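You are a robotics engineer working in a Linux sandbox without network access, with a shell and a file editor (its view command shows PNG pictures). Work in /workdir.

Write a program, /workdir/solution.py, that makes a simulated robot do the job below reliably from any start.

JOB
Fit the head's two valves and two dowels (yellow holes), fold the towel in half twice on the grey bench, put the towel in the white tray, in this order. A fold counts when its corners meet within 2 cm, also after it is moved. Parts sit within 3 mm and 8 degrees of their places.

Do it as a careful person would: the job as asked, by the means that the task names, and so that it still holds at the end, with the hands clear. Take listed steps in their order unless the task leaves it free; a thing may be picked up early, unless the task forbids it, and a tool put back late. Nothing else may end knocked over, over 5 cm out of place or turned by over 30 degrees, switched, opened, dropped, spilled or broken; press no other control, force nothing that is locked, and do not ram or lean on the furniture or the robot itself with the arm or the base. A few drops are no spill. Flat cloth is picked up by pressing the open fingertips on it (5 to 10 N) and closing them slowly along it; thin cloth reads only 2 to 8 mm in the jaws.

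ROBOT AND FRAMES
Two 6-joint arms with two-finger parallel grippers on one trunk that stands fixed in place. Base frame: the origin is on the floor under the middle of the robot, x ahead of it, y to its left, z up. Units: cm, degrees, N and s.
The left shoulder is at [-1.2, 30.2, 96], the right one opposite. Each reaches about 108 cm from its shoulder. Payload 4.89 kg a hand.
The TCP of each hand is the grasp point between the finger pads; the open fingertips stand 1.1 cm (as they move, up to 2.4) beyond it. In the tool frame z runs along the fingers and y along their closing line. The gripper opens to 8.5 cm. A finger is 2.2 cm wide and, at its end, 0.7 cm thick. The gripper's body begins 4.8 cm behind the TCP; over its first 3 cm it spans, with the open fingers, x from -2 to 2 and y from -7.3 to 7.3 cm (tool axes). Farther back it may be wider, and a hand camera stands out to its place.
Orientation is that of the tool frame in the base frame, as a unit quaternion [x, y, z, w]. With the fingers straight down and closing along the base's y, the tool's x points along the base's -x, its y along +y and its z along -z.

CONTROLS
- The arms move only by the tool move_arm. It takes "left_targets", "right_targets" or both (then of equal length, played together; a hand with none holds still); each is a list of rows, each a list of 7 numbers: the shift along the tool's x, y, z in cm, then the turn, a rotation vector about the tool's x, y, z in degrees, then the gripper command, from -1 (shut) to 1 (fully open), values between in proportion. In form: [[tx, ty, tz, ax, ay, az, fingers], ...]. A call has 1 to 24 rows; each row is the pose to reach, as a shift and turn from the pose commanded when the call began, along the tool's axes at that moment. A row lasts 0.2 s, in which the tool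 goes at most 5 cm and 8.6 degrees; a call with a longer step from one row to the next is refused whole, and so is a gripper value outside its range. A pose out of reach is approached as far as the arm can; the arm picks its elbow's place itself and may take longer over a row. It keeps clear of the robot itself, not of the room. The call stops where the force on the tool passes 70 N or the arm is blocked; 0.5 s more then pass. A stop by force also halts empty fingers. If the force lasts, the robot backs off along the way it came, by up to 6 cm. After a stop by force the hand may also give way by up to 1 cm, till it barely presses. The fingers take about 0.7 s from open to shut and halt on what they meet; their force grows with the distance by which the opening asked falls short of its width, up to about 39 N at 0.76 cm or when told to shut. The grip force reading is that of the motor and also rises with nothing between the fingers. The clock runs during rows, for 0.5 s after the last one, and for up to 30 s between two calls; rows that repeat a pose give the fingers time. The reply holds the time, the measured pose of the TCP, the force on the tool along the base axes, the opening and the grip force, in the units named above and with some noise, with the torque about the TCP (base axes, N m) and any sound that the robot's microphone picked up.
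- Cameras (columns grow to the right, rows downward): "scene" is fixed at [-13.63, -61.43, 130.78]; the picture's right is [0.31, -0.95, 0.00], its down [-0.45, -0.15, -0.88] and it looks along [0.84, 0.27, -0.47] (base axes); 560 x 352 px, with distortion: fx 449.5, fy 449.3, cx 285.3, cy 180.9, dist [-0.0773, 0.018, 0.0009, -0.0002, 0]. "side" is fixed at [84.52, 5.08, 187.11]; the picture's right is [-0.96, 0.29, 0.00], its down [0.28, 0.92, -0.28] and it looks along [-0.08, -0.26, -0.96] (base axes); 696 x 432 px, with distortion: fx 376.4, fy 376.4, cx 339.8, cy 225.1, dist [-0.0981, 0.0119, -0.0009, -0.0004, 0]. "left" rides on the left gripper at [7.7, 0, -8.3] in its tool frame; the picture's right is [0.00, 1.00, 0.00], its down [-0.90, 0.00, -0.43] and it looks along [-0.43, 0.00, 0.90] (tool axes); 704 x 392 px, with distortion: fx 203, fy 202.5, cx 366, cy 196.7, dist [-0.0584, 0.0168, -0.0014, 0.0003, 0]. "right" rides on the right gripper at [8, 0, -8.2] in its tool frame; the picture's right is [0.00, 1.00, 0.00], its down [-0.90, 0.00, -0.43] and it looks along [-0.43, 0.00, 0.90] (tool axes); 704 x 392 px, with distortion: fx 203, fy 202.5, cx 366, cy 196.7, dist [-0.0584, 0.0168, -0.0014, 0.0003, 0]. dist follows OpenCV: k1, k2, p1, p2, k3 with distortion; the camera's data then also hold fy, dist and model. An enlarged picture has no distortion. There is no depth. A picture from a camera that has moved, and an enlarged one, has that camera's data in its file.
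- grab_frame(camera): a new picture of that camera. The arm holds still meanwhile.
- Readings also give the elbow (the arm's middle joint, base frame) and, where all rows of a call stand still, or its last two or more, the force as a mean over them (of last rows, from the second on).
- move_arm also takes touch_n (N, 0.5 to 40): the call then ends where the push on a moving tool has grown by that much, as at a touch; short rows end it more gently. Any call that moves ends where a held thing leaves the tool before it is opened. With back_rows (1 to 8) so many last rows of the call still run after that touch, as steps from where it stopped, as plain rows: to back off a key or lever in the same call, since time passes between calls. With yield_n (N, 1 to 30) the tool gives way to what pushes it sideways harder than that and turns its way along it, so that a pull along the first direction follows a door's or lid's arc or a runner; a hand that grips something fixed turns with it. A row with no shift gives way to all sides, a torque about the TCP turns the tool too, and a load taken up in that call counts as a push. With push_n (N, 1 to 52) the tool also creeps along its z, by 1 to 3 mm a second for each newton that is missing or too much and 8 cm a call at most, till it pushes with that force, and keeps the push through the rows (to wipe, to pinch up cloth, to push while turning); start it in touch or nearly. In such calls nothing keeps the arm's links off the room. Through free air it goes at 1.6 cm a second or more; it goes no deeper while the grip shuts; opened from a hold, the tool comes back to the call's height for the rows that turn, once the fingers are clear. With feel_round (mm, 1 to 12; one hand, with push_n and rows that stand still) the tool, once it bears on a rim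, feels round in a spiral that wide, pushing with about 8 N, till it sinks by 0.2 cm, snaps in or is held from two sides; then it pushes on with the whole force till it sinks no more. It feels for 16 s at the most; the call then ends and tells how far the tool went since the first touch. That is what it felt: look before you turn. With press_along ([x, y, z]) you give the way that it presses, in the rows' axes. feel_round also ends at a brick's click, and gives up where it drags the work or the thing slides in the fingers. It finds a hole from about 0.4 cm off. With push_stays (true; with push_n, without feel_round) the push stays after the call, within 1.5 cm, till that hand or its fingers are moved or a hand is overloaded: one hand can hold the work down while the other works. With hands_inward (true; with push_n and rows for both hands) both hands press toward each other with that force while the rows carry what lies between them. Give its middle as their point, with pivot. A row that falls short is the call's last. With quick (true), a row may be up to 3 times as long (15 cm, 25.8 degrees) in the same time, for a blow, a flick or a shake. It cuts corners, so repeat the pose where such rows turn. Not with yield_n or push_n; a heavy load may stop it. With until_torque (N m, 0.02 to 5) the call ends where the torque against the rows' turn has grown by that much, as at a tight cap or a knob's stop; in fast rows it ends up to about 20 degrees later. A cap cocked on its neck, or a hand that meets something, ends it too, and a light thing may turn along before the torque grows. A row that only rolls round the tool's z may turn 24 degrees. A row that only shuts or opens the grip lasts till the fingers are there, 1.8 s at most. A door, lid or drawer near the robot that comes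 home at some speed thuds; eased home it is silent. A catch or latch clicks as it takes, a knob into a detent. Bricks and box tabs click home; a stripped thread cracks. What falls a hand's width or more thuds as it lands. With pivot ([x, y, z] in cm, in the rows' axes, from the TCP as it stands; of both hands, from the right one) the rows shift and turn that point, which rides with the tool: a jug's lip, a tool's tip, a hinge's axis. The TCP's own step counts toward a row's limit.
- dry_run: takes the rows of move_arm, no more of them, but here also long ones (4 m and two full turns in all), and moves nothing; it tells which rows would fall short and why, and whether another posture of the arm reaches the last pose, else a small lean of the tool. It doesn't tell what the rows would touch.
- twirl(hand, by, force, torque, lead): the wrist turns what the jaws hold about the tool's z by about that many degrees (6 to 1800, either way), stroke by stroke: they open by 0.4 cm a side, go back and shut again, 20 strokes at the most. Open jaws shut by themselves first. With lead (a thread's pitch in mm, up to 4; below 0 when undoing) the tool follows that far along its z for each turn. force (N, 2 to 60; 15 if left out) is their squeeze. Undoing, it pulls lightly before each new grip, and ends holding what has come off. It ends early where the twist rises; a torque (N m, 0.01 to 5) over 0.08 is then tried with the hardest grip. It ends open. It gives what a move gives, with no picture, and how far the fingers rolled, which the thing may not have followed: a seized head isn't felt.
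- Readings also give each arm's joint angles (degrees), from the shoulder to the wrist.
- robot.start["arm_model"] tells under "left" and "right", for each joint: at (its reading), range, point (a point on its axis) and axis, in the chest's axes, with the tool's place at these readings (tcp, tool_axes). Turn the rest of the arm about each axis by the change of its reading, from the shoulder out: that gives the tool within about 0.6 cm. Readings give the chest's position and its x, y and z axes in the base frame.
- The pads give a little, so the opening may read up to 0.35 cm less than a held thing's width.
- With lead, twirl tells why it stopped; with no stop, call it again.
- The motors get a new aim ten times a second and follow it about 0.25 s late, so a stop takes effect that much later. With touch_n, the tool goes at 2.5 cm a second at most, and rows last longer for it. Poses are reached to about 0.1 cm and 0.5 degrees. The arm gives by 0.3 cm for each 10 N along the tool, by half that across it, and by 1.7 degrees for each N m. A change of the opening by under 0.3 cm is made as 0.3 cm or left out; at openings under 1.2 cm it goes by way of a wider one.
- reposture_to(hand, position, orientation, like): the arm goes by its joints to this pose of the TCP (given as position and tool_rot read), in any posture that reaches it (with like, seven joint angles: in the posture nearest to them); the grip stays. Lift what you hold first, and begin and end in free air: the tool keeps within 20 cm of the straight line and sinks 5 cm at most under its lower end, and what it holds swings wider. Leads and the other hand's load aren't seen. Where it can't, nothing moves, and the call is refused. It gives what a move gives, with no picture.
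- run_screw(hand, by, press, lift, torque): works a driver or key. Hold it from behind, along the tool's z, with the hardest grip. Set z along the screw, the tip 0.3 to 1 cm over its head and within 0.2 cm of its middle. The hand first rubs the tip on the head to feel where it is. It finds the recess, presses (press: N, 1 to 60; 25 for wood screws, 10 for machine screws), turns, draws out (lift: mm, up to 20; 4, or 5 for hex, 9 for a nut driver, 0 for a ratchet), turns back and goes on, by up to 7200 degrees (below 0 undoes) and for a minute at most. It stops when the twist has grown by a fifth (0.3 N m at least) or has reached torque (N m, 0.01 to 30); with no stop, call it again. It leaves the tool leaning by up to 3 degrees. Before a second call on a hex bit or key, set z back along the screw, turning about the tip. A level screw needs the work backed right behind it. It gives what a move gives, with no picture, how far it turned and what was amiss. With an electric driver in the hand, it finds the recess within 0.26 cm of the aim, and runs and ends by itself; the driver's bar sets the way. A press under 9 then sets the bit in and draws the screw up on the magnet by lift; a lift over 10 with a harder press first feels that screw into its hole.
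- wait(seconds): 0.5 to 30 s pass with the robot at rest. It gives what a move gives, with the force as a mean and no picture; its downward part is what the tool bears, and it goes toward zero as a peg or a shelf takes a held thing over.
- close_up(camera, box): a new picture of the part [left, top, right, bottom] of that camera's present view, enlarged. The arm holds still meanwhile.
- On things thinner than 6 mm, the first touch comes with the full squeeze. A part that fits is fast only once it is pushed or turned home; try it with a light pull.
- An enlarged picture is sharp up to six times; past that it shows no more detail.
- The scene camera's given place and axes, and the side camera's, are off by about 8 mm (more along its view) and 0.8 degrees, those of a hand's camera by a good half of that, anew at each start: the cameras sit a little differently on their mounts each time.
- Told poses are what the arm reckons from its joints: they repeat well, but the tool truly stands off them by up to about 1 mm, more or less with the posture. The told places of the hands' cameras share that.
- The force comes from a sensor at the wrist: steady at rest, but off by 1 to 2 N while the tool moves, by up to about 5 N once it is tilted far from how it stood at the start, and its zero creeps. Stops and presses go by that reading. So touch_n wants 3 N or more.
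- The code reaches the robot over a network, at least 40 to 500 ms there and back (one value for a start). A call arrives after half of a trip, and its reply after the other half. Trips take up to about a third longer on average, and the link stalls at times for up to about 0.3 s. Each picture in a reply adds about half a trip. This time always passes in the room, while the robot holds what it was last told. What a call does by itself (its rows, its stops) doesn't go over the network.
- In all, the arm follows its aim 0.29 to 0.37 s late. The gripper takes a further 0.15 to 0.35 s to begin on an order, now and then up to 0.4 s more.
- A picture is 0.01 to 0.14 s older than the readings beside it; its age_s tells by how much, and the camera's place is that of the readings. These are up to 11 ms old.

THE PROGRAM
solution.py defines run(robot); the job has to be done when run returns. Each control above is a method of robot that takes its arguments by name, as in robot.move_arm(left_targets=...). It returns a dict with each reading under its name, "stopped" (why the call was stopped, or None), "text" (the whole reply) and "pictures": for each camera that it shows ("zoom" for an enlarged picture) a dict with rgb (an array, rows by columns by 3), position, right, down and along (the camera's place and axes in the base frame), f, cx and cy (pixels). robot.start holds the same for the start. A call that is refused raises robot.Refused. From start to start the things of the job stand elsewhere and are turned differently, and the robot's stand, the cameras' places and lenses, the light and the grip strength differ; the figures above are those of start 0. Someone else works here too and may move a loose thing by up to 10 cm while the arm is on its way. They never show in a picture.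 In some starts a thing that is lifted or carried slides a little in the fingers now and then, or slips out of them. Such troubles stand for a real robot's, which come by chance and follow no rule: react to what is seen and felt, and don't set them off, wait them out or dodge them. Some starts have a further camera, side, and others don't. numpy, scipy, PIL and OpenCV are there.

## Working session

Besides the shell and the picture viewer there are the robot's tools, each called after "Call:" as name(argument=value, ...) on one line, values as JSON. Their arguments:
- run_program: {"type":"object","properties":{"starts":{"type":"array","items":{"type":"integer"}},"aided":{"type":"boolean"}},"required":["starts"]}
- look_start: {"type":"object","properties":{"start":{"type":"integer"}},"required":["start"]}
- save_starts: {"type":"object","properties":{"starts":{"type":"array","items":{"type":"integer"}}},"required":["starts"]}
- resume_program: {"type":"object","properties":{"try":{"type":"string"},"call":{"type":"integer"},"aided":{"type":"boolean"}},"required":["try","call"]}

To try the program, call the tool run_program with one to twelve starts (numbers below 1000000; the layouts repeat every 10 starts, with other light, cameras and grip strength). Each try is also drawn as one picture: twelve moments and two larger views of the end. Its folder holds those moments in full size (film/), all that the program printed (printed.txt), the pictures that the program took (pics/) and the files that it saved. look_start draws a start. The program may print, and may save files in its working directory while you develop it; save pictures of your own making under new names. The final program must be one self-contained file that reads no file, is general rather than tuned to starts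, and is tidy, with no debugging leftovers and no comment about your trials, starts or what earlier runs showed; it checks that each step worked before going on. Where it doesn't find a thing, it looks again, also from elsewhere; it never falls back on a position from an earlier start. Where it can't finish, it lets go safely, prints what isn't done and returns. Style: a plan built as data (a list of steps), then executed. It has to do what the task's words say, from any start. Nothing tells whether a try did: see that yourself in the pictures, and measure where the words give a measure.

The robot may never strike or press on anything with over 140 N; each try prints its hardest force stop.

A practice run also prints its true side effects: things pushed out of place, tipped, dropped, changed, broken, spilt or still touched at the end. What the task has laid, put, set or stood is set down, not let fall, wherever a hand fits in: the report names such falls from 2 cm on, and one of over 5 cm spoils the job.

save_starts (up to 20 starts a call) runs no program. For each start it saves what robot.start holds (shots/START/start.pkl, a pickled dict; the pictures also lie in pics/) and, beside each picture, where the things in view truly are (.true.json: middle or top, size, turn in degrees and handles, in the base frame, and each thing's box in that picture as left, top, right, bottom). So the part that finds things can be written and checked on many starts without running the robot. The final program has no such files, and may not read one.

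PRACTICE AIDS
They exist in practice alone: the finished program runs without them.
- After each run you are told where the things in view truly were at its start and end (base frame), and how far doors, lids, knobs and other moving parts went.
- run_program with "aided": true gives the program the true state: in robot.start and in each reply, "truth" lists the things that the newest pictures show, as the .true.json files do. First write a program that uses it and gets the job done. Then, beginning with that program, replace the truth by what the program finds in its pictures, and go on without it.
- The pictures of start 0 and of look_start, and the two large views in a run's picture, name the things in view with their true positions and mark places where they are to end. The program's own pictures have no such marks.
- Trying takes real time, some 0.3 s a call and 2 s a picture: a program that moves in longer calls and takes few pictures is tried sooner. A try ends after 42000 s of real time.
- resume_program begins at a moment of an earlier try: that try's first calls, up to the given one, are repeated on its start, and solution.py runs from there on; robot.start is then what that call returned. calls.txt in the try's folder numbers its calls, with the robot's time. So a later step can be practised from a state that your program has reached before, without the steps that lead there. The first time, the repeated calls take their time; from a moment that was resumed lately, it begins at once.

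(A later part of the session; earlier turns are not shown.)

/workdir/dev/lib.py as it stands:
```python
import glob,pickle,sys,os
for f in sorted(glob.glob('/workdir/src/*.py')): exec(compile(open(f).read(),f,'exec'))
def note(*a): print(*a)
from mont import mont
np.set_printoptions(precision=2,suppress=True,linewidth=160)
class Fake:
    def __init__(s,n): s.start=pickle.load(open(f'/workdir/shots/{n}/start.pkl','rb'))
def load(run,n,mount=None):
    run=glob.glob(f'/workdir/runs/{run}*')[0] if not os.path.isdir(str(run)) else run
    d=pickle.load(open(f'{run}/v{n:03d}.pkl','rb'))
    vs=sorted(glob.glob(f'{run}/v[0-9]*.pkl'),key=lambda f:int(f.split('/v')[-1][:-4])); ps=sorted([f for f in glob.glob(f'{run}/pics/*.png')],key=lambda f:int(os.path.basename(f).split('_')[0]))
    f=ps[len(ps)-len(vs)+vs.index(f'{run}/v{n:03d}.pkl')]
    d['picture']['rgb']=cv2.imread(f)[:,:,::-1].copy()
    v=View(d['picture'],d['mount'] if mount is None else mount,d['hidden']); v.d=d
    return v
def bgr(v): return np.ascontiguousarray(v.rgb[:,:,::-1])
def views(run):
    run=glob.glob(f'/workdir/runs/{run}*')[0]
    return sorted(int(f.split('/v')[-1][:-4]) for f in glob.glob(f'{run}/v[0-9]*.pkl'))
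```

```bash
cd /workdir && cat src/70_cloth.py src/80_folding.py
```

```text
# ---------------------------------------------------------------- finding the towel

TOWEL_LENGTH, TOWEL_WIDTH = 41.2, 29.4
CLOTH = BENCH + 0.2
Corner = namedtuple("Corner", "index tip inward reach")


def fit_line(points):
    """A point on the line through some level points, and its direction from the first to the last."""
    *way, x, y = cv2.fitLine(points[:, :2].astype(np.float32), cv2.DIST_L1, 0, 0.01, 0.01)[:, 0]
    way = at_height(way, 0.0)
    return np.array([x, y, points[0, 2]]), way * np.sign(way @ (points[-1] - points[0]))


def meeting(first, second):
    """The point in which two level lines meet."""
    return first[0] + first[1] * cross(second[0] - first[0], second[1])[2] / cross(first[1], second[1])[2]


class Outline:
    """The towel as views show it on a level: points on its outline, anticlockwise, and how rough it looks."""

    PER_CM = 4

    def __init__(self, views, level=CLOTH):
        self.chart = chart = Chart(BENCH_LOW - [8, 0], BENCH_HIGH + [0, 2], 8)
        blue = np.array([chart.draw(view, blueness(view), level) for view in views])
        self.mask = ndimage.binary_opening((blue.min(axis=0) > -0.1) & (blue.max(axis=0) > 0.1), iterations=2)
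        lines = outlines(self.mask, 20 * chart.scale)
        if not lines:
            raise Setback("the towel is not to be seen")
        line = ndimage.gaussian_filter1d(chart.place(lines[0]), 1.5, axis=0, mode="wrap")
        self.openness = cv2.contourArea(line.astype(np.float32)) / (TOWEL_LENGTH * TOWEL_WIDTH)
        run = np.r_[0, np.cumsum(np.linalg.norm(np.diff(line, axis=0), axis=1))]
        even = np.arange(0, run[-1], 1 / self.PER_CM)
        self.points = at_height(np.transpose([np.interp(even, run, values) for values in line.T]), level)
        self.middle = self.points.mean(axis=0)
        slopes = []
        for view in views:
            shade = chart.draw(view, np.log(view.smooth(0.6) + 12), level)
            slopes.append(np.mean([ndimage.gaussian_gradient_magnitude(shade[..., k], 1.5) for k in range(3)], axis=0))
        slope = chart.scale * np.average(slopes, axis=0, weights=ndimage.minimum_filter(blue > 0.9, (1, 7, 7)) + 1e-4)
        self.slope = np.where(self.mask, slope, 1.0)

    def stretch(self, index, start, end):
        """The outline's points from start to end, in cm after a point of it."""
        return self.points[(index + np.arange(int(start * self.PER_CM), int(end * self.PER_CM) + 1)) % len(self.points)]

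    def run(self, first, second, way):
        """How far it is along the outline from one corner to another, anticlockwise (1) or clockwise (-1)."""
        return way * (second.index - first.index) % len(self.points) / self.PER_CM

    def straight_edge(self, corner, way):
        """The direction and length of the edge from a corner, if it runs straight up to a sharp end."""
        points = self.stretch(corner.index, *sorted((way, way * 48)))[::way] - corner.tip
        point, along = fit_line(points[:14 * self.PER_CM])
        inward = way * cross(UP, along)
        ends = [points[np.argmax(points @ inward > off)] @ along for off in (1.5, 3.0)]
        return (along, min(ends)) if min(ends) > 16 and np.ptp(ends) < 2.0 and abs(point @ inward) < 0.8 else None

    def extreme(self, toward):
        return self.points[np.argmax(self.points @ heading(toward))]

    def squared(self, tip, outward):
        """Where a corner that points this way would lie if it were neither curled nor round."""
        near = self.points[np.linalg.norm(self.points - tip, axis=1) < 9] - tip
        return tip + sum((near @ heading(outward + side)).max() * heading(outward + side) for side in (-45, 45))

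    def quadrangle(self, facing):
        """The four corners of a folded towel, anticlockwise, first those of the side that faces about this way."""
        yaw = facing + wrap(4 * (cv2.minAreaRect(self.points[:, :2].astype(np.float32))[2] - facing)) / 4
        ends = [np.argmax(self.points @ heading(yaw + angle)) for angle in (-45, 45, 135, 225)]
        runs = (np.roll(ends, -1) - ends) % len(self.points) / self.PER_CM
        sides = [fit_line(self.stretch(end, 0.05 * run, 0.95 * run + 0.25)) for end, run in zip(ends, runs)]
        return np.array([meeting(sides[k - 1], sides[k]) for k in range(4)])

    def still_in(self, view):
        """Whether a later view shows cloth wherever this outline has it."""
        marks = self.chart.draw(view, blueness(view), self.middle[2])[ndimage.binary_erosion(self.mask, iterations=8)]
        note("still", None, (marks < -0.5).sum() / 64, (marks > 0.5).sum() / 64)
        return (marks < -0.5).sum() < 12 * self.chart.scale ** 2

    def roughness(self, places):
        cells = self.chart.cell(np.reshape(places, (-1, 3))).T[::-1]
        return np.minimum(ndimage.map_coordinates(self.slope, cells, order=1, cval=1.0), 1.0)

    def rumpled(self):
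        """The area of the edges and creases that show over 2 cm inside the outline."""
        inside = ndimage.distance_transform_edt(self.mask) > 2 * self.chart.scale
        return (self.slope[inside] > 0.3).sum() / self.chart.scale ** 2

    def corners(self):
        """The square corners, each with how far the cloth lies flat from it, the flattest first."""
        ahead, behind = (np.roll(self.points, way * 2 * self.PER_CM, axis=0) - self.points for way in (-1, 1))
        bend = np.degrees(np.arctan2(np.cross(ahead, behind)[:, 2], -(ahead * behind).sum(axis=1)))
        found = []
        for index in np.flatnonzero((bend > 55) & (bend == ndimage.maximum_filter1d(bend, 17, mode="wrap"))):
            before, after = fit_line(self.stretch(index, -4, -0.75)), fit_line(self.stretch(index, 0.75, 4))
            if abs(angle_between(before[1], after[1]) - 90) > 20:
                continue
            tip, inward = meeting(before, after), bearing(after[1] - before[1])
            ways = np.array([heading(inward + angle) for angle in range(-24, 25, 4)])
            reach = next(reach for reach in np.arange(2.0, 99.0, 0.25)
                         if self.roughness(tip + reach * ways).mean() > 0.22)
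            if length(tip - self.points[index]) < 0.8:
                found.append(Corner(index, tip, inward, reach))
        return sorted(found, key=lambda corner: -corner.reach)



# ---------------------------------------------------------------- handling cloth

FRONT = BENCH_LOW[0]
SIDES = {RIGHT: -1, LEFT: 1}
PINCH_OPENING, PINCH_INSET, PINCH_HEM = 4.0, 2.8, 5.7
EDGE_GAP = 0.45
TAKING_LEAN, LAYING_LEAN, TOED_IN = 58, 55, 98
WRIST_STEPS = np.array([*itertools.product((0, -5, 5, -12, 12), (0, -5, 5, -12, 12), (0,)),
                        *itertools.product((0, -8, 8), (0,), (-12, 12))], float)


def pinch_poses(rig, spots, opening, twists):
    """The most upright poses in which the hands pinch with a level closing line, or None.

    Each spot is a place and the bearing, across the closing line, on which the camera is wished.
    """
    options = []
    for hand, (place, outward) in spots.items():
        arm, things, found = rig.arms[hand], rig.surroundings(hand, ["bench", *spots]), []
        place = np.r_[np.clip(place[:2], BENCH_LOW + PINCH_INSET, BENCH_HIGH - PINCH_INSET), place[2]]
        for twist, pitch in itertools.product(twists, range(-35, 36, 5)):
            pose = arm.unwound(make_pose(place, pitch * heading(outward + twist), outward + twist - 180))
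            if (all(arm.clearance(shifted(pose, rise * UP), opening, things) > 1.0 for rise in (2.0, 5.0, 8.0))
                    and arm.clearance(shifted(pose, 2.0 * UP), opening, [ROOM["bench"]]) > 1.2):
                cost = pitch ** 2 + (0.3 * wrap(2 * twist)) ** 2 + 200 * (abs(twist) > 90)
                found.append((cost, pose, arm.spheres(pose, opening)))
        options.append(found)
    for choice in sorted(itertools.product(*options), key=lambda choice: sum(option[0] for option in choice)):
        first, last = choice[0][2], choice[-1][2]
        if first is last or (Spheres(first).distance(last[:, :3]) - last[:, 3]).min() > 4.0:
            return {hand: option[1] for hand, option in zip(spots, choice)}
    return None


def holds_cloth(rig, hand):
    return rig.asked[hand] == 0.0 and rig.opening(hand) > 0.09


def check_hold(rig, hands):
    for hand in hands:
        if rig.asked[hand] == 0.0 and not holds_cloth(rig, hand):
            raise Setback(f"the {hand} hand has lost the towel")


def open_hands(rig, hands, opening):
    rig.play({hand: [rig.pose(hand)] for hand in hands}, dict.fromkeys(hands, [opening]))


def check_catch(rig, hands):
    """Lets the towel lie unless each of the hands has caught it."""
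    if not all(holds_cloth(rig, hand) for hand in hands):
        open_hands(rig, hands, 1.5)
        raise Setback("the fingers missed the towel")


def press_on(rig, outline, poses, opening):
    """Sets the open fingertips on the towel at these poses."""
    low = {hand: shifted(pose, 1.1 * abs(axes_of(pose)[2, 0]) * UP + (tip_retreat(opening) - 1.2) * axes_of(pose)[:, 2])
           for hand, pose in poses.items()}
    order = sorted(poses, key=lambda hand: 4 * SIDES[hand] - poses[hand][0])
    if order[0] == LEFT:
        rig.travel(RIGHT, REST[RIGHT])
    for hand in order:
        rig.travel(hand, shifted(low[hand], 5.0 * UP), opening=opening)
    if RIGHT in poses and not outline.still_in(rig.look(RIGHT)):
        raise Setback("the towel has moved")
    rig.move_both({hand: [pose] for hand, pose in low.items()}, step=0.5, touch_n=5)
    for _ in range(3):
        rig.play({hand: [rig.pose(hand)] * 7 for hand in poses}, push_n=7)
        if min(rig.force(hand)[2] for hand in poses) > 5.0:
            break


def pinch_up(rig, outline, poses):
    """Presses the open fingertips on the cloth and closes them slowly."""
    press_on(rig, outline, poses, PINCH_OPENING)
    note("pressed", None, *[(h, rig.pose(h)[2] + tip_retreat(PINCH_OPENING), rig.force(h)) for h in poses])
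    widths = np.linspace(PINCH_OPENING, 0.0, 5)[1:]
    rig.play({hand: [rig.pose(hand)] * len(widths) for hand in poses}, dict.fromkeys(poses, widths), push_n=7)
    note("pinched", None, *[(h, rig.pose(h)[2], rig.force(h), rig.opening(h)) for h in poses])
    check_catch(rig, poses)


def slide(rig, outline, place, goals, by):
    """Slides the towel under the right hand's fingertips from a place to the goals, turning it on the first leg."""
    def poses(yaw):
        return [make_pose(at_height(spot, CLOTH - tip_retreat(FULL_OPENING)), yaw=yaw + by * (spot is not place))
                for spot in (place, *goals)]

    for yaw in sorted(range(-150, 151, 15), key=lambda yaw: abs(wrap(2 * (yaw + by - 90))) + 0.2 * abs(yaw + by / 2)):
        if all(rig.arms[RIGHT].clearance(pose, FULL_OPENING, rig.surroundings(RIGHT, ["bench"])) > 1.0
               for pose in poses(yaw)):
            break
    else:
        raise Setback("the right hand has no room to slide the towel")
    press_on(rig, outline, {RIGHT: make_pose(at_height(place, CLOTH), yaw=yaw)}, FULL_OPENING)
    for pose in poses(yaw)[1:]:
        rig.move(RIGHT, np.r_[pose[:2], rig.pose(RIGHT)[2], pose[3:]], step=1.0, angle=6, push_n=8)
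    above = shifted(rig.pose(RIGHT), 4 * UP)
    if rig.move(RIGHT, above):
        rig.move(RIGHT, above)


def edge_pose(place, opening, lean, yaw):
    """The pose for a grip on an edge from the front, with the lower fingertip at the place."""
    pose = make_pose(place, lean * heading(yaw - 90 * np.sign(yaw)), yaw)
    _, across, along = axes_of(pose).T
    return shifted(pose, tip_retreat(opening) * along + opening / 2 * np.sign(across[2]) * across)


def take_overhang(rig, sides):
    """Scoops up the cloth that juts over the bench's front edge, each hand at its y and yaw, and shuts the jaws."""
    def poses(gap, z, opening):
        return {hand: edge_pose((FRONT - gap, y, z), opening, TAKING_LEAN, yaw) for hand, (y, yaw) in sides.items()}

    for hand, pose in poses(4.5, BENCH - 2.5, 7.0).items():
        rig.travel(hand, pose, opening=7.0)
    way = [poses(EDGE_GAP, BENCH - 2.5, 7.0), poses(EDGE_GAP, BENCH - 0.1, 7.0)]
    rig.move_both({hand: [pose[hand] for pose in way] for hand in sides}, step=1.0)
    widths = [*np.linspace(7.0, 0.0, 8)[1:], 0.0, 0.0, 0.0]
    rig.play({hand: [poses(EDGE_GAP, BENCH + 0.1, width)[hand] for width in widths] for hand in sides},
             dict.fromkeys(sides, widths))
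    note("taken", None, *[(h, rig.force(h), rig.opening(h)) for h in sides])
    check_catch(rig, sides)


class Grasp:
    """The hands that hold the towel, both or one.

    A station is [x, y, z, ahead, span]: the place between the fingertips, the bearing that has the
    left hand on its left and the right hand on its right, and how far the hands are apart.
    """

    def __init__(self, rig, poses=None):
        self.rig = rig
        self.poses = poses or {hand: rig.pose(hand) for hand in SIDES if holds_cloth(rig, hand)}

    @property
    def station(self):
        middle = np.mean([pose[:3] for pose in self.poses.values()], axis=0)
        across = sum(SIDES[hand] * (pose[:2] - middle[:2]) for hand, pose in self.poses.items())
        return np.array([*middle, wrap(bearing(across) - 90) if across.any() else 0.0, length(across)])

    def leaning(self, hand, poses, lean):
        """The hand's pose, changed a little if it then leans more nearly as wished or has more room."""
        rig = self.rig
        things = rig.surroundings(hand, ["bench", *poses])
        for other in poses.keys() - {hand}:
            spheres = rig.arms[other].spheres(poses[other], 2.0)
            things += [] if spheres is None else [Spheres(spheres)]
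        choices = poses[hand] + np.pad(WRIST_STEPS, ((0, 0), (3, 0)))
        rooms = np.array([rig.arms[hand].clearance(pose, 2.0, things) for pose in choices])
        askew = np.hypot(0.006 * (choices[:, 3] - lean), 0.012 * choices[:, 4]) + 0.02 * np.abs(WRIST_STEPS[:, 2])
        best = np.argmin(4 * np.exp(-rooms / 1.4) + askew)
        return choices[best], rooms[best]

    def plan(self, stations, lean=0.0):
        """The hands' poses along the stations, or None where they have no room."""
        poses, last, path = dict(self.poses), self.station, []
        for end in stations:
            count = int(np.ceil(max(length((end - last)[[0, 1, 2, 4]]) / 3, abs(end[3] - last[3]) / 10, 1)))
            for station in np.linspace(last, end, count + 1)[1:]:
                for hand in poses:
                    yaw = poses[hand][5] + station[3] - last[3]
                    yaw += np.clip(wrap(2 * (station[3] + 90 - yaw)) / 2, -6, 6)
                    place = station[:3] + SIDES[hand] * station[4] / 2 * heading(station[3] + 90)
                    poses[hand] = make_pose(place, poses[hand][3:5], yaw)
                for hand in poses:
                    poses[hand], room = self.leaning(hand, poses, lean)
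                    if room < 0.8:
                        note("no room", None, hand, poses, room)
                        return None
                path.append(dict(poses))
                last = station
        return path

    def go(self, *stations, lean=0.0, step=1.5, **options):
        path = self.plan(stations, lean)
        if path is None:
            raise Setback("the hands have no room to carry the towel")
        self.follow(*path, step=step + 0.01, **options)

    def follow(self, *path, **options):
        self.rig.move_both({hand: [poses[hand] for poses in path] for hand in self.poses}, **options)
        self.poses = {hand: self.rig.pose(hand) for hand in self.poses}
        note("at", None, self.station, *[(h, self.poses[h][3:].round(), self.rig.opening(h)) for h in self.poses])
        check_hold(self.rig, self.poses)

    def pull(self):
        self.rig.play({hand: [self.rig.pose(hand)] * 3 for hand in SIDES})
        return (self.rig.force(RIGHT) - self.rig.force(LEFT))[1] / 2

    def draw_taut(self):
        """Moves the hands apart till the cloth between them pulls, and tells their span."""
        slack, widest = self.pull(), TOWEL_WIDTH - 1.5
        for _ in range(4):
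            self.go(np.r_[self.station[:4], widest], step=0.2, touch_n=3)
            if self.station[4] > widest - 0.5 or self.pull() - slack > 1.8:
                break
        note("pull", None, self.station[4])
        return self.station[4]

    def untwist(self, hand):
        """Turns a hand half round in case it holds a flap the wrong way round. Tells whether that gave more span."""
        span, turned = self.station[4], np.r_[np.zeros(5), 180.0 * SIDES[hand]]
        self.go(self.station - [0, 0, 0, 0, 3.5])
        if any(self.rig.clearance(hand, self.poses[hand] + part * turned, 2.0) < 1.0 for part in np.linspace(0, 1, 19)):
            turned *= 0
        self.follow({**self.poses, hand: self.poses[hand] + turned})
        if self.draw_taut() > span - 0.5:
            return self.station[4] > span + 0.5
        self.follow({**self.poses, hand: self.poses[hand] - turned})
        self.draw_taut()
        return False
```

```bash
cd /workdir && cat src/84_towel.py src/90_plan.py dev/dbg.py dev/common.py dev/e36.py
```

```text
# ---------------------------------------------------------------- folding the towel

TOWEL_VIEWS = (((20, -8), 0), ((0, 25), 45), ((0, 0), 150))
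TURNED_PINCHES = (0, 30, -30, 60, -60, 180, 150, -150)
FROM_SIDE = 2.3
FAIRLY_OPEN = 0.37
# The upper layer is laid this far to the right, since it has the longer way round the next bend.
ALLOWANCE = 0.45
# By the number of folds: the length of the edge to take next, the towel's depth behind that edge,
# how far behind it the fingers press to slide the towel, how far it then juts over the bench,
# and how far from the bench's front edge the opposite one should come to lie when it is trailed.
Shape = namedtuple("Shape", "edge depth press overhang trailed")
SHAPES = (Shape(TOWEL_WIDTH, TOWEL_LENGTH, 11.0, 2.0, 6.5),
          Shape(TOWEL_LENGTH / 2, TOWEL_WIDTH, TOWEL_WIDTH / 2, 2.3, 5.8),
          Shape(TOWEL_WIDTH / 2, TOWEL_LENGTH / 2, TOWEL_LENGTH / 4, 2.2, None))


def look_at_towel(scene, place=None, level=CLOTH):
    """Notes the towel's outline as the right camera shows it from three sides."""
    rig, views = scene.rig, []
    rig.travel(LEFT, REST[LEFT])
    middle = at_height(find_heap(scene.look_round()).middle if place is None else place, BENCH)
    for lean, yaw in TOWEL_VIEWS[::1 if rig.pose(RIGHT)[5] < 75 else -1]:
        choices = [(length(more), rig.facing(RIGHT, middle, 45 - more[0] / 2, np.add(lean, more), yaw, (0.0, -0.25)))
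                   for more in itertools.product(range(0, 26, 5), range(0, -41, -10))]
        rig.travel(RIGHT, rig.first_free(RIGHT, choices, FULL_OPENING, 2.0), opening=0.0)
        views.append(rig.zoom(RIGHT, middle, 26))
    scene.towel = Outline(views, level)
    tw(rig)
    return scene.towel


def corner_spot(corner, way):
    """Where to pinch at a corner for the edge that leaves it anticlockwise (1) or clockwise (-1)."""
    along, body = corner.inward - 45 * way, corner.inward + 45 * way
    return corner.tip + FROM_SIDE * heading(along) + PINCH_INSET * heading(body), along + 180


def edge_spots(outline, corner):
    """Pairs of spots at a corner and far along an edge from it, with costs that are low on calm cloth."""
    ends = []
    for way, run in itertools.product((1, -1), range(16, 30, 2)):
        point, along = fit_line(outline.stretch(corner.index, way * run - 2, way * run + 2))
        ends.append((0.0, way, run, (point + PINCH_INSET * cross(UP, along), bearing(way * along))))
    for way, other in itertools.product((1, -1), outline.corners()):
        ends.append((0.1 + 0.04 * min(other.reach, 6), way, outline.run(corner, other, way), corner_spot(other, -way)))
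    found = []
    for merit, way, run, (place, outward) in ends:
        span = length(place - corner_spot(corner, way)[0])
        if span > 11 and run < TOWEL_WIDTH + 4:
            passed = outline.stretch(corner.index, *sorted((way * 3, way * (run - 2))))
            passed = passed + np.array([0.1, 0.2, 0.3])[:, None, None] * (outline.middle - passed)
            cost = outline.roughness(circle(place, [0.5, 1.0, 1.5])).mean() + 2 * outline.roughness(passed).mean()
            found.append((cost - merit - 0.04 * span, (corner_spot(corner, way), (place, outward))))
    return found


def front_spots(outline, corner):
    """The pair of spots at the ends of a near edge, where they would catch a flap that lies over it, and its cost."""
    way = 1 if corner.inward < 0 else -1
    straight = outline.openness > FAIRLY_OPEN and outline.straight_edge(corner, way)
    if not straight or way * straight[0][1] > -0.7:
        return []
    along, run = straight
    start, from_end = corner.tip + PINCH_INSET * way * cross(UP, along), np.clip((TOWEL_WIDTH - run) / 2, 2.0, 3.3)
    return [(-3.0, ((start + from_end * along, bearing(-along)), (start + (run - from_end) * along, bearing(along))))]


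def pinch_spots(outline, doubt):
    """Spots for the hands, the best first; with doubt, chance has a say. One hand alone is the last resort."""
    pairs = [(cost - 0.2 * min(corner.reach, 8) + np.random.normal(0.0, doubt), spots)
             for corner in outline.corners()[:4]
             for cost, spots in edge_spots(outline, corner) + front_spots(outline, corner)]
    for _, spots in sorted(pairs, key=lambda pair: pair[0])[:12]:
        yield dict(zip((RIGHT, LEFT), sorted(spots, key=lambda spot: spot[0] @ heading(125))))
    for corner in outline.corners():
        yield {RIGHT: corner_spot(corner, 1)}
    for toward in range(0, 360, 45):
        yield {RIGHT: (outline.extreme(toward) - 4.0 * heading(toward), toward + 90)}


def lane_middle(rig):
    """The y along which the towel is laid out, beside the head."""
    return max(-9.0, *(rig.obstacles[name].corners()[:, 1].max() + TOWEL_WIDTH / 2 + 3 for name in ("head", "pipe")))


def laying(y, span, hanging, lying, dip=3.0):
    """Stations that hang the towel before the bench, brush its hem over the edge and lay this much of it down."""
    way = [(-4, -2), (-4, dip), (7 + dip, dip), (5 + lying, lying - 2.5), (5.5 + lying, lying + 2)]
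    return [np.array([FRONT + x, y, BENCH + hanging - down, 0.0, span]) for x, down in way]


def lifting(grasp, y, hanging):
    """Stations that bring the towel past the head and lift it clear of the bench."""
    start = grasp.station
    way = [np.r_[start[:2], max(start[2], BENCH + 10), start[3:]]]
    if start[1] < y - 15:
        way = [np.r_[start[0], passed, BENCH + 25, start[3:]] for passed in (start[1], y - 5)]
    return [*way, np.r_[FRONT + 8, y, BENCH + hanging + 4, 0.0, start[4]]]


def lay_out(rig, hanging, lay_flat=False):
    """Lifts the towel, draws it taut between the hands, trails it onto the bench and lets go of it."""
    grasp, y = Grasp(rig), lane_middle(rig)
    if len(grasp.poses) == 1:
        hanging = np.hypot(TOWEL_LENGTH - PINCH_HEM, TOWEL_WIDTH - FROM_SIDE)
    grasp.go(*lifting(grasp, y, hanging), step=2)
    span = grasp.station[4]
    if len(grasp.poses) == 2 and grasp.draw_taut() > span + 1.6 and lay_flat:
        any(grasp.untwist(hand) for hand in SIDES)
    HOOK("hanging")
    way = laying(y, max(grasp.station[4] - 0.5, 0.0), hanging, 18, 5.0)
    grasp.go(*way[:3])
    for _ in range(5):
        hem = Outline([rig.look(next(iter(grasp.poses)))]).extreme(180)
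        note("hem", None, hem)
        tw(rig)
        if hem[0] > FRONT + 0.5:
            break
        grasp.go(grasp.station + [1.5, 0, 1.5, 0, 0], step=0.7)
    grasp.go(*way[3:], np.r_[way[-1][:2], BENCH + 4.5, way[-1][3:]])
    open_hands(rig, grasp.poses, 4.0)
    grasp.go(grasp.station + [0, 0, 8, 0, 0])


def near_edge(outline):
    """The left and right corner of the spread towel's near edge."""
    if outline.openness < 0.45:
        raise Setback("the towel does not lie open")
    corners = [corner for corner in outline.corners() if not -1.2 < corner.tip[0] - FRONT < 0.3]
    note("corners", None, outline.openness, [(c.tip[:2], round(c.inward), float(c.reach)) for c in outline.corners()])
    for left, right in itertools.permutations(corners, 2):
        edge = right.tip - left.tip
        if (min(left.reach, right.reach) > 5 and abs(length(edge) - TOWEL_WIDTH) < 1.0
                and outline.run(left, right, 1) < TOWEL_WIDTH + 3 and abs(wrap(bearing(edge) + 90)) < 45):
            return left.tip, right.tip
    raise Setback("the towel's near edge does not lie flat")


def packet(outline, shape, facing):
    """The corners of the folded towel, if it is neat and has this shape behind the side that faces this way."""
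    corners = outline.quadrangle(facing)
    sides = np.roll(corners, -1, axis=0) - corners
    excess = np.linalg.norm(sides, axis=1) - [shape.edge, shape.depth] * 2
    ragged = np.max([(outline.points - corner) @ cross(unit(side), UP) for corner, side in zip(corners, sides)], axis=0)
    note("packet", None, corners[:, :2], excess, ragged.min(), ragged.max(), outline.rumpled())
    if np.abs(excess).max() > 1.3 or np.abs(ragged).max() > 1.3 or outline.rumpled() > 3.0:
        raise Setback("the towel's corners do not meet")
    return corners


def check_towel(scene, folds):
    """The left and right corner of the edge to take next, if the towel lies as it should with so many folds."""
    outline = scene.towel or look_at_towel(scene)
    scene.folds = None
    corners = packet(outline, SHAPES[folds], scene.facing) if folds else near_edge(outline)
    scene.folds = folds
    return corners[:2]


def spread(scene):
    """Pinches the towel at a corner and far along its edge, and lays it out so that the opposite edge lies flat."""
    rig, outline = scene.rig, scene.towel or look_at_towel(scene)
    for name in ("loose", "towel"):
        rig.obstacles.pop(name, None)
    scene.towel, scene.spreads = None, scene.spreads + 1
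    y, hanging = lane_middle(rig), TOWEL_LENGTH - PINCH_HEM
    for spots in pinch_spots(outline, np.clip(0.3 * (scene.spreads - 3), 0.0, 0.8)):
        poses = pinch_poses(rig, spots, PINCH_OPENING, TURNED_PINCHES)
        note("spots", None, spots, poses)
        grasp = poses and Grasp(rig, poses)
        if grasp and grasp.plan(lifting(grasp, y, hanging)):
            break
    else:
        raise Setback("the hands cannot get at the towel")
    pinch_up(rig, outline, poses)
    lay_out(rig, hanging, outline.openness > FAIRLY_OPEN)
    look_at_towel(scene, (72.0, y))
    check_towel(scene, 0)
    scene.spreads = 0


def edge_to_take(scene, folds):
    if scene.folds != folds:
        raise Undone("the towel has to be laid out anew")
    return check_towel(scene, folds)


def take_edge(scene, left, right, grips):
    """Slides the edge between two corners over the bench's front edge and grips it, each hand at its y and yaw."""
    rig, outline, shape = scene.rig, scene.towel, SHAPES[scene.folds]
    y, inward = lane_middle(rig), wrap(bearing(right - left) + 90)
    goals = [np.array([FRONT - shape.overhang + shape.press, y])]
    if abs(inward) > 25:
        goals.insert(0, np.array([FRONT + 17, y + 2]))
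    scene.towel = None
    slide(rig, outline, (left + right) / 2 + shape.press * heading(inward), goals, -inward)
    scene.facing = 180
    take_overhang(rig, {hand: (y + aside, yaw) for hand, (aside, yaw) in grips.items()})
    HOOK("taken")
    scene.folds = None


def edge_poses(left, right, span, inset, height):
    """The hands' poses over the edge between two corners."""
    along = heading(bearing(right - left))
    middle = at_height((left + right) / 2 + ALLOWANCE * along + inset * cross(UP, along), BENCH + height)
    return {hand: edge_pose(middle - side * span / 2 * along, 0.0, LAYING_LEAN, -side * TOED_IN)
            for hand, side in SIDES.items()}


def align_left_camera(rig, left, right):
    """Corrects the left camera's place by a corner that the right one has measured."""
    rig.travel(RIGHT, REST[RIGHT])
    rig.travel(LEFT, edge_poses(left, right, TOWEL_WIDTH - 2 * FROM_SIDE, 6.5, 7.0)[LEFT], opening=0.0)
    view = rig.look(LEFT)
    outline, outward = Outline([view]), bearing(left - right) + 45
    error = left - outline.squared(outline.extreme(outward), outward)
    if length(error) < 2.0:
        rig.mounts[LEFT][:3] += error @ view.axes
    rig.travel(LEFT, REST[LEFT])
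    note("left mount", None, rig.mounts[LEFT])


def lower_corners(rig):
    """The left and right corner of the edge that lies below the hands."""
    left, right = (Outline([rig.look(hand)]) for hand in (LEFT, RIGHT))
    tips = left.extreme(135), right.extreme(225)
    outward = bearing(tips[0] - tips[1]) + 90
    return np.array([left.squared(tips[0], outward - 45), right.squared(tips[1], outward + 45)])


def bend(grasp, shape, span, earlier):
    """Trails the hanging towel onto the bench and turns back over it where that bends it in its middle.

    Gives the corners of the edge that then lies below the hands, or None if it does not lie well.
    """
    rig, y, held = grasp.rig, lane_middle(grasp.rig), shape.overhang - EDGE_GAP
    way = laying(y, span, shape.depth - held, shape.depth / 2)
    grasp.go(grasp.station + [3, 0, 10, 0, 0], way[0] + [6, 0, 0, 0, 0], *way[:2], lean=25)
    grasp.go(*way[2:4], lean=25, step=1.0)
    outline = Outline([rig.look(RIGHT)])
    ahead = outline.squared(outline.extreme(225), 225)[0] - FRONT - shape.trailed
    note("ahead", None, ahead)
    if abs(ahead) > 4.5:
        return None
    expected = at_height([(FRONT + 5 + ahead - earlier, y + side * shape.edge / 2) for side in (1, -1)], CLOTH)
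    grasp.go(way[4] + [ahead - earlier, 0, 0, 0, 0], lean=25, step=1.0)
    grasp.follow(edge_poses(*expected, span, held + 5.5, 7.0), step=1.0)
    tips = lower_corners(rig)
    note("tips", None, tips)
    tw(rig)
    return tips if np.abs(tips - expected).max() < 6.0 and abs(length(tips[0] - tips[1]) - shape.edge) < 2.0 else None


def fold(scene, folds):
    """Takes an edge of the towel that has so many folds, lays the opposite one down and brings the first onto it.

    Where the lower edge is drawn away as the upper one comes, the towel is bent anew, with an earlier turn.
    """
    rig, shape = scene.rig, SHAPES[folds]
    left, right = edge_to_take(scene, folds)
    if not folds:
        align_left_camera(rig, left, right)
    span, inset = length(right - left) - 2 * FROM_SIDE, shape.overhang - EDGE_GAP + 0.1 + 0.25 * folds
    take_edge(scene, left, right, {hand: (side * span / 2, -side * TOED_IN) for hand, side in SIDES.items()})
    grasp, earlier = Grasp(rig), 0.0
    for allowed in (1.2, 1.3, 1.5, 1.8):
        tips = bend(grasp, shape, span, earlier)
        if tips is None:
            continue
        grasp.follow(edge_poses(*tips, span, inset + 1.4, 3.0), edge_poses(*tips, span, inset, 1.5), step=0.5)
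        drawn = np.clip(tips[:, 0] - [Outline([rig.look(hand)]).extreme(180)[0] for hand in (LEFT, RIGHT)], 0, 3).mean()
        note("drawn", None, drawn)
        if drawn < allowed:
            break
        earlier += 1.0
    else:
        raise Setback("the towel's lower edge does not lie where it should")
    open_hands(rig, SIDES, 1.3)
    grasp.follow(*({hand: shifted(pose, back) for hand, pose in grasp.poses.items()}
                   for back in ((-4, 0, 0.5), (-7, 0, 5))), step=0.7)
    scene.facing = 90
    look_at_towel(scene, tips.mean(axis=0) + [shape.depth / 4, 0, 0])
    check_towel(scene, folds + 1)


# ---------------------------------------------------------------- putting the towel away

CARRIED = SHAPES[2].depth - SHAPES[2].overhang + EDGE_GAP
OFF_MIDDLE = 1.4


def over_tray(rig, beyond, height):
    """The pose of the carrying hand this far past the tray's left rim and above its floor."""
    tray = rig.obstacles["tray"]
    ahead = wrap(2 * (tray.yaw + 90)) / 2
    place = tray.middle + (TRAY_SIZE[0] / 2 - beyond) * heading(ahead + 90) - OFF_MIDDLE * heading(ahead)
    place[2] = BENCH + Tray.FLOOR + height
    choices = [(tilt + 3 * abs(toe), make_pose(place, tilt * heading(ahead - 90) + toe * heading(ahead), ahead))
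               for tilt in range(-10, 41, 5) for toe in range(-16, 25, 2)]
    return rig.first_free(RIGHT, choices, 2.0, min(1.5, height / 3))


def carry(rig, poses, step):
    rig.move(RIGHT, *poses, step=step)
    note("carry", None, poses[-1], rig.opening(RIGHT))
    check_hold(rig, [RIGHT])


def bring_to_rim(rig):
    """Trails the hanging towel up to the tray's left rim, anew if the tray is no longer where it was."""
    for _ in range(3):
        carry(rig, [over_tray(rig, -21, CARRIED + 3)], 1.3)
        carry(rig, [over_tray(rig, *spot) for spot in np.linspace((-17, CARRIED - 1), (-2, 9), 3)], 1.0)
        tray = rig.obstacles["tray"]
        shown = Edges([rig.look(RIGHT)], tray.middle, 0.2).agreement(tray)
        note("tray", None, shown)
        if sorted(shown)[1] > 0.2:
            return
        views = []
        for beyond in (-2, 7, 16):
            carry(rig, [over_tray(rig, beyond, CARRIED + 10)], 1.3)
            views.append(rig.look(RIGHT))
        rig.obstacles["tray"] = find_tray(views) or tray
        note("refound", None, tray.middle, rig.obstacles["tray"].middle, rig.obstacles["tray"].yaw)
    raise Setback("the tray is not to be seen")


def stow(scene):
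    """Takes the folded towel by its short closed side and draws it over the rim into the tray."""
    rig, end = scene.rig, (TRAY_SIZE[0] - SHAPES[2].depth) / 2 + CARRIED - 1.5
    take_edge(scene, *edge_to_take(scene, 2), {RIGHT: (-OFF_MIDDLE, 90)})
    peeling = (((1, 0, 2), 25), ((4, 0, 5), 0), ((12, 0, CARRIED - 3), 0), ((12, 0, CARRIED + 4), 0))
    carry(rig, [make_pose(rig.pose(RIGHT)[:3] + shift, (lean, 0), 90) for shift, lean in peeling], 1.3)
    bring_to_rim(rig)
    carry(rig, [over_tray(rig, *spot) for spot in ((2, 9), (6, 9), (9.5, 7), (13, 5), (17, 3.4), (end, 1.8))], 1.0)
    rig.grip(RIGHT, 1.6)
    carry(rig, [over_tray(rig, *spot) for spot in ((end + 1, 3), (end + 2, 3.5), (end + 2, 8))], 0.7)
    tray = rig.obstacles["tray"]
    corners = packet(look_at_towel(scene, tray.middle, CLOTH + Tray.FLOOR + 0.4), SHAPES[2], -90)
    if (np.abs((corners - tray.middle) @ tray.axes) > tray.half).any():
        raise Setback("the towel does not lie within the tray")


def put_towel_down(scene):
    """Gets the hands clear after a setback, and lays the towel on the bench if they still hold it."""
    rig = scene.rig
    rig.stand(RIGHT, 3)
    free = [hand for hand in (LEFT, RIGHT) if not holds_cloth(rig, hand)]
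    for hand in free:
        for _ in range(2):
            if rig.pose(hand)[2] < BENCH + 4:
                rig.shift(hand, 2.0 * UP - 5.0 * axes_of(rig.pose(hand))[:, 2], step=1.0)
        if len(free) == 1:
            rig.travel(hand, REST[hand])
    if len(free) < 2:
        scene.towel = scene.folds = None
        lay_out(rig, TOWEL_LENGTH - 2.0)


# ---------------------------------------------------------------- the plan

Step = namedtuple("Step", "name action recovery tries")
PLAN = [Step("set the first valve into its guide", set_valve, back_off, 9),
        Step("press the first valve home", press_home, back_off, 5),
        Step("set the second valve into its guide", set_valve, back_off, 9),
        Step("press the second valve home", press_home, back_off, 5),
        Step("set the first dowel into its hole", set_dowel, back_off, 6),
        Step("press the first dowel home", press_home, back_off, 5),
        Step("set the second dowel into its hole", set_dowel, back_off, 6),
        Step("press the second dowel home", press_home, back_off, 5),
        Step("spread the towel", spread, put_towel_down, 16),
        Step("fold the towel in half", functools.partial(fold, folds=0), put_towel_down, 14),
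        Step("fold the towel in half again", functools.partial(fold, folds=1), put_towel_down, 10),
        Step("put the towel in the tray", stow, put_towel_down, 7)]


def attempt(scene, name, action):
    """Runs an action, and gives what went wrong in it, or None."""
    try:
        action(scene)
    except (Setback, scene.rig.robot.Refused, ValueError, LookupError, cv2.error) as setback:
        print(f"{name}: {setback}")
        note("SETBACK", None, repr(setback), trace(setback))
        return setback
    return None


def execute(scene, plan):
    """Goes through the steps, again where one fails and back where one is undone. Gives those that are not done."""
    index, tries = 0, [step.tries for step in plan]
    while index < len(plan) and tries[index] > 0:
        step = plan[index]
        tries[index] -= 1
        note("STEP " + step.name)
        setback = attempt(scene, step.name, step.action)
        if setback is None:
            index += 1
            continue
        index -= isinstance(setback, Undone)
        for _ in range(3):
            if attempt(scene, "get clear", step.recovery) is None:
                break
    return plan[index:]


def rest(scene):
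    """Lays down a part that is still in the fingers, and takes the hands away from the bench."""
    if scene.held():
        lay_aside(scene)
    for hand, pose in REST.items():
        scene.rig.travel(hand, pose)


def run(robot):
    scene = Scene(Rig(robot))
    attempt(scene, "make room", lambda scene: scene.rig.travel(LEFT, REST[LEFT]))
    left_over = execute(scene, PLAN)
    attempt(scene, "clear the hands", rest)
    for step in left_over:
        print("not done:", step.name)
# ---- development hooks
import pickle, time
ARM_MODEL={'left': {'at': [31.33, 24.16, 0.0, 69.09, 93.24, 90.09, 31.34], 'range': [[-170.0, 170.0], [-95.0, 112.0], [0.0, 0.0], [2.0, 164.0], [-66.0, 273.0], [-170.0, 170.0], [-175.0, 175.0]], 'point': [[6.0, 42.0, 0.0], [-1.18, 30.21, 0.0], [-1.18, 30.21, 0.0], [20.5, 32.36, 38.78], [53.93, 12.01, 36.55], [47.32, 1.16, 36.55], [55.87, -4.03, 26.55]], 'axis': [[0.0, 0.0, -1.0], [0.52, 0.8542, 0.0], [0.0, 0.0, 0.0], [0.52, 0.8542, 0.0], [-0.52, -0.8542, 0.0], [0.8542, -0.52, -0.0003], [-0.0006, -0.0015, 1.0]], 'slides': [False, False, False, False, False, False, False], 'tcp': [55.88, -4.01, 12.34], 'tool_axes': [[-1.0, -0.0001, -0.0006], [-0.0001, 1.0, 0.0015], [0.0006, 0.0015, -1.0]]}, 'right': {'at': [-38.17, -15.92, 0.0, 119.69, 103.8, 89.96, -38.13], 'range': [[-170.0, 170.0], [-95.0, 112.0], [0.0, 0.0], [2.0, 164.0], [-66.0, 273.0], [-170.0, 170.0], [-175.0, 175.0]], 'point': [[6.0, -42.0, 0.0], [14.53, -31.15, 0.0], [14.53, -31.15, 0.0], [-2.73, -34.25, 40.87], [27.2, -57.78, 31.54], [35.05, -47.79, 31.54], [42.92, -53.97, 21.55]], 'axis': [[0.0, 0.0, 1.0], [0.618, 0.7862, 0.0], [0.0, 0.0, 0.0], [0.618, 0.7862, 0.0], [-0.618, -0.7862, 0.0], [-0.7862, 0.618, -0.0006], [0.0009, 0.0001, -1.0]], 'slides': [False, False, False, False, False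, False, False], 'tcp': [42.93, -53.97, 7.34], 'tool_axes': [[-1.0, 0.0007, -0.0009], [0.0007, 1.0, 0.0001], [0.0009, 0.0001, -1.0]]}}
def P(*a): print(*[np.round(x,2).tolist() if isinstance(x,(np.ndarray,float,np.floating)) else x for x in a],flush=True)
def tru(rig,name):
    return [t for t in (rig.truth or []) if t['name']==name]
_call=Rig.call
def _c(self,control,**k):
    r=_call(self,control,**k)
    if r.get('truth'): self.truth=r['truth']
    self.ncall=getattr(self,'ncall',0)+1
    known=('stopped','text','truth','pictures','time_s','chest position','chest axes')
    extra={a:b for a,b in r.items() if a not in known and not a.startswith(('left_','right_')) and 'joints allow' not in a and not a.startswith('stopped')}
    if control=='move_arm' and (extra or (r['stopped'] and 'as much as was asked' not in r['stopped'])): L('   [%d]'%self.ncall,str(r['stopped'])[:110],str(extra)[:200])
    return r
Rig.call=_c; Rig.truth=None
_view=Rig.view
def _v(self,camera,picture):
    v=_view(self,camera,picture)
    p={a:b for a,b in picture.items() if a!='rgb'}
    pickle.dump(dict(picture=p,mount=self.mounts.get(camera,np.zeros(6)),hidden=v.hidden,truth=self.truth,camera=camera,poses={h:self.pose(h) for h in self.arms},openings={h:self.opening(h) for h in self.arms}),open('v%03d.pkl'%self.ncall,'wb'))
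    return v
Rig.view=_v
RIGS=[]
_init=Rig.__init__
def _i(self,robot):
    _init(self,robot); RIGS.append(self); self.truth=robot.start.get('truth')
Rig.__init__=_i
LOG=open('log.txt','w')
def _r(x):
    if isinstance(x,(np.ndarray,float,np.floating)): return np.round(x,2).tolist()
    if isinstance(x,dict): return {k:_r(v) for k,v in x.items()}
    if isinstance(x,(list,tuple)): return [_r(v) for v in x]
    return x
def L(*a): print(*[_r(x) for x in a],file=LOG,flush=True)
def note(tag,part=None,*a):
    rig=RIGS[-1]; extra=[]
    if isinstance(part,Part):
        extra=[part.kind.name]
        ts=[t for t in rig.truth or [] if 'lapped' in t['name'] or 'dowel' in t['name']]
        if ts:
            t=min(ts,key=lambda t:length(part.middle-t['centre'])); extra+=['<',t['name'][:5],part.middle-t['centre'],'tilt',t['tilt'],round(angle_between(part.axis,-UP)),'>']
        else: extra+=[part.middle]
    elif part is not None: extra=[part]
    L(getattr(rig,'ncall',0),'%.0fs'%rig.state['time_s'],tag,*extra,*a)
def setup(robot):
    if 'arm_model' not in robot.start: robot.start['arm_model']=ARM_MODEL
    for h in (LEFT,RIGHT):
        if h not in robot.start['pictures']:
            robot.start['pictures'][h]=robot.grab_frame(camera=h)['pictures'][h]
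    rig=Rig(robot); rig.truth=robot.start.get('truth')
    rig.obstacles=dict(bench=Box.spanning((57.4,-74.5,0),(109.6,16.8,73)),wall=Box.spanning((-50,-100,0),(130,-75,250)),back=Box.spanning((110,-100,0),(130,100,250)),shelf=Box.spanning((69.7,20,0),(115,120,200)))
    if rig.truth:
        for t in tru(rig,'scraped cylinder head'): rig.obstacles['head']=Box(t['centre'],t['size'],t['yaw'])
    return rig
def towel(rig):
    t=tru(rig,'towel')[0]; P('towel',t['own_corners'],t['lies_open'],t['top_z']); return np.array(t['own_corners'])
def st(rig,h,tag=''):
    s=rig.state; P(tag,rig.ncall,s['time_s'],rig.pose(h),'F',s[h+'_contact_force'],'o',s[h+'_opening'],s[h+'_grasp_force'])

CAL={0: ([[64.062, -35.73, 83.03], [72.681, -38.622, 83.03]], [-0.143, 0.962, -0.144, -0.114, -0.356, -0.351]), 1: ([[74.197, -46.166, 83.03], [65.973, -42.316, 83.03]], [-0.022, 0.096, 0.791, -0.256, -0.267, -0.042]), 2: ([[70.937, -39.364, 83.03], [66.62, -47.353, 83.03]], [-0.303, 0.71, 0.055, -0.205, -0.049, -0.112]), 3: ([[68.963, -42.487, 83.03], [74.094, -34.994, 83.03]], [0.09, -0.14, 0.493, 0.308, -0.506, -0.135]), 4: ([[73.585, -36.205, 83.03], [65.752, -31.612, 83.03]], [0.16, 0.105, 0.301, 0.064, -0.177, 0.379]), 5: ([[70.53, -51.306, 83.03], [77.957, -46.083, 83.03]], [0.345, 0.2, -0.629, 0.633, 0.497, 0.209]), 6: ([[72.07, -47.807, 83.03], [68.8, -39.336, 83.03]], [0.378, 0.096, 0.672, -0.199, -0.027, 0.675]), 7: ([[74.956, -37.355, 83.03], [65.883, -37.639, 83.03]], [-0.321, -0.287, 0.39, 0.106, -0.907, -0.317]), 8: ([[66.763, -39.344, 83.03], [74.051, -44.759, 83.03]], [-0.245, 0.313, -0.518, -0.243, -0.011, -0.103]), 9: ([[73.898, -42.679, 83.03], [64.926, -44.059, 83.03]], [0.099, 0.178, -0.251, 0.074, -0.067, 0.145])}
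def resumed(robot,n=3):
    rig=setup(robot); rig.obstacles={}
    for h in (LEFT,RIGHT):
        if rig.opening(h)<1.5: rig.asked[h]=0.0
    scene=Scene(rig); rig.mounts[RIGHT]=np.array(CAL[n][1]); scene.note_head(Head(np.array(CAL[n][0])))
    return rig,scene
def tw(rig,tag=''):
    t=tru(rig,'towel')[0]; C=np.array(t['own_corners']); L('  TOWEL',tag,C,t['lies_open'],t['top_z']); return C
def peek(rig,tag,at,r=14,cams=('scene',)):
    for c in cams:
        if c in (LEFT,RIGHT): rig.look(c); continue
        if c not in PEEK: PEEK[c]=rig.look(c)
        p=PEEK[c].project(np.array(at,float)); k=r*PEEK[c].focal[0]/length(at-PEEK[c].place)
        rig.view(c,rig.call('close_up',camera=c,box=[max(0,int(v)) for v in (*(p-[k*1.4,k]),*(p+[k*1.4,k]))])['pictures']['zoom'])
    return tw(rig,tag)
PEEK={}
def HOOK(tag):
    rig=RIGS[-1]
    if tag in ('before','look','down'): rig.look(LEFT); rig.look(RIGHT); C=tw(rig,tag)
    else: rig.look('scene'); C=tw(rig,tag)
    return dict(zip((RIGHT,LEFT),sorted(C[np.argsort(C[:,2])[:2]],key=lambda c:c[1])))
def corners(rig,o):
    tw(rig); cs=o.corners(); note('corners',None,[(c.tip[:2].round(1).tolist(),round(c.inward),float(c.reach)) for c in cs]); return cs

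def trace(e):
    import traceback
    return '' if isinstance(e,Setback) else ''.join(traceback.format_tb(e.__traceback__)[-3:])
def tw(rig,tag=''):
    t=tru(rig,'towel')
    if not t: return
    t=t[0]; C=np.array(t['own_corners']); d=np.linalg.norm(C[:,None]-C,axis=2).max()
    L('  TOWEL',tag,C,t['lies_open'],t['top_z'],*(['SPREAD',d] if d<9 else [])); return C
def HOOK(tag):
    rig=RIGS[-1]
    if rig.truth: rig.look('scene'); tw(rig,tag)
def few(plan,*tries): return [s._replace(tries=t) for s,t in zip(plan,tries)]
TRAYS={0: (96.5, -58.4, -89.0), 1: (96.6, -51.7, -88.0), 2: (95.7, -53.8, -90.0), 3: (95.7, -53.8, -90.0), 4: (96.7, -55.9, -91.0), 5: (95.9, -47.5, -90.0), 6: (94.6, -52.8, -91.0), 7: (97.1, -55.2, -90.0), 8: (96.8, -51.6, -92.0), 9: (96.1, -48.6, -89.0)}
PLAN=PLAN[:8]+few(PLAN[8:],4,2,2,2)
```

```bash
cd /workdir && ls runs | tail -8; cat dev/lg.sh dev/e37.py dev/res.sh dev/show.py; W=230 dev/lg.sh 055_start44 | sed -n '/spread the towel/,$p' | head -90; grep calibrated runs/055_start44/log.txt
```

```text
053_start33
053_start40
053_start41
054_start33
055_start42
055_start43
055_start44
055_start45
#!/bin/sh
# lg.sh RUN [pattern]
for d in /workdir/runs/$1*; do echo "== $(basename $d)"; grep -E "${2:-TOWEL|hem|pull|tips|SETBACK|corners|pinched|packet|tray \[|refound|no room|   \[}" $d/log.txt | tr -d "[]'" | sed 's/, /,/g' | cut -c1-${W:-170}; done
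def run(robot):
    rig,scene=resumed(robot,N)
    rig.mounts[RIGHT]=np.array(MR); rig.mounts[LEFT]=np.array(ML)
    folds=FOLDS; shape=SHAPES[folds]; y=lane_middle(rig); held=shape.overhang-EDGE_GAP
    grasp=Grasp(rig); span=grasp.station[4]
    expected = at_height([(FRONT + 5, y + side * shape.edge / 2) for side in (1, -1)], CLOTH)
    def see(tag):
        tips=lower_corners(rig); C=peek(rig,tag,np.array([72,y,77.]),16); low=C[np.argsort(C[:,2])[:2]]; low=low[np.argsort(-low[:,1])]
        note('SEE',None,tag,low[:,:2],(tips-low)[:,:2]); return tips
    for less in VARIANTS:
        way=laying(y, span, shape.depth - held, shape.depth / 2-less)
        grasp.go(grasp.station + [3, 0, 10, 0, 0], way[0] + [6, 0, 0, 0, 0], *way[:2], lean=25)
        grasp.go(*way[2:], lean=25, step=1.0)
        see('apex')
        grasp.follow(edge_poses(*expected, span, held + 5.5, 7.0), step=1.0)
        tips=see('7')
        inset = held + 0.1 + 0.25 * folds
        for more,h in ((1.4,3.0),(0,1.5)):
            grasp.follow(edge_poses(*tips, span, inset + more, h), step=0.5); see(str(h))
    open_hands(rig, SIDES, 1.3)
    grasp.follow(*({hand: shifted(pose, back) for hand, pose in grasp.poses.items()} for back in ((-4, 0, 0.5), (-7, 0, 5))), step=0.7)
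    see('end')
#!/bin/sh
# res.sh N FOLDS PLACE TRIES
cd /workdir; ./build.sh e34; echo "N,FOLDS,PLACE,TRIES=$1,$2,$3,($4,)" >> solution.py
import sys; sys.path.insert(0,'/workdir/dev')
from lib import *
# show.py cols scale run:n,n,n run:n ...   (n=all for all)
ims=[];labs=[]
if os.path.exists('/tmp/m.png'): os.remove('/tmp/m.png')
for a in sys.argv[3:]:
    run,ns=a.split(':')
    vs=views(run)
    for n in (vs if ns=='all' else [vs[int(k)] if int(k)<0 else int(k) for k in ns.split(',')]):
        im=bgr(load(run,n))
        if os.environ.get('G'): im=(255*(im/255.)**float(os.environ['G'])).astype(np.uint8)
        ims.append(im); labs.append(f'{run}:{n}')
mont(ims,'/tmp/m.png',int(sys.argv[1]),float(sys.argv[2]),labs)
15 23s calibrated 12 [65.75, -31.55, 73.59, -36.14, -0.37, -0.11, -0.99, -0.15, 0.42, -0.05] [0.09, 0.34]
```

```bash
cd /workdir && W=230 dev/lg.sh 055_start42 | sed -n '/set the first dowel/,$p' | head -70; grep calibrated runs/055_start42/log.txt; tail -30 runs/055_start42/printed.txt
```

```text
15 22s calibrated 12 [66.67, -47.28, 70.95, -39.27, -0.54, -0.44, 0.2, 0.67, 0.02, -0.65] [0.07, 0.22]
press the second dowel home: the dowel is not in its bore
set the second dowel into its hole: the hand has no room at the dowel
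set the second dowel into its hole: the hand has no room at the dowel
set the second dowel into its hole: the hand has no room at the dowel
set the second dowel into its hole: the hand has no room at the dowel
set the second dowel into its hole: the hand has no room at the dowel
not done: set the second dowel into its hole
not done: press the second dowel home
not done: spread the towel
not done: fold the towel in half
not done: fold the towel in half again
not done: put the towel in the tray
```

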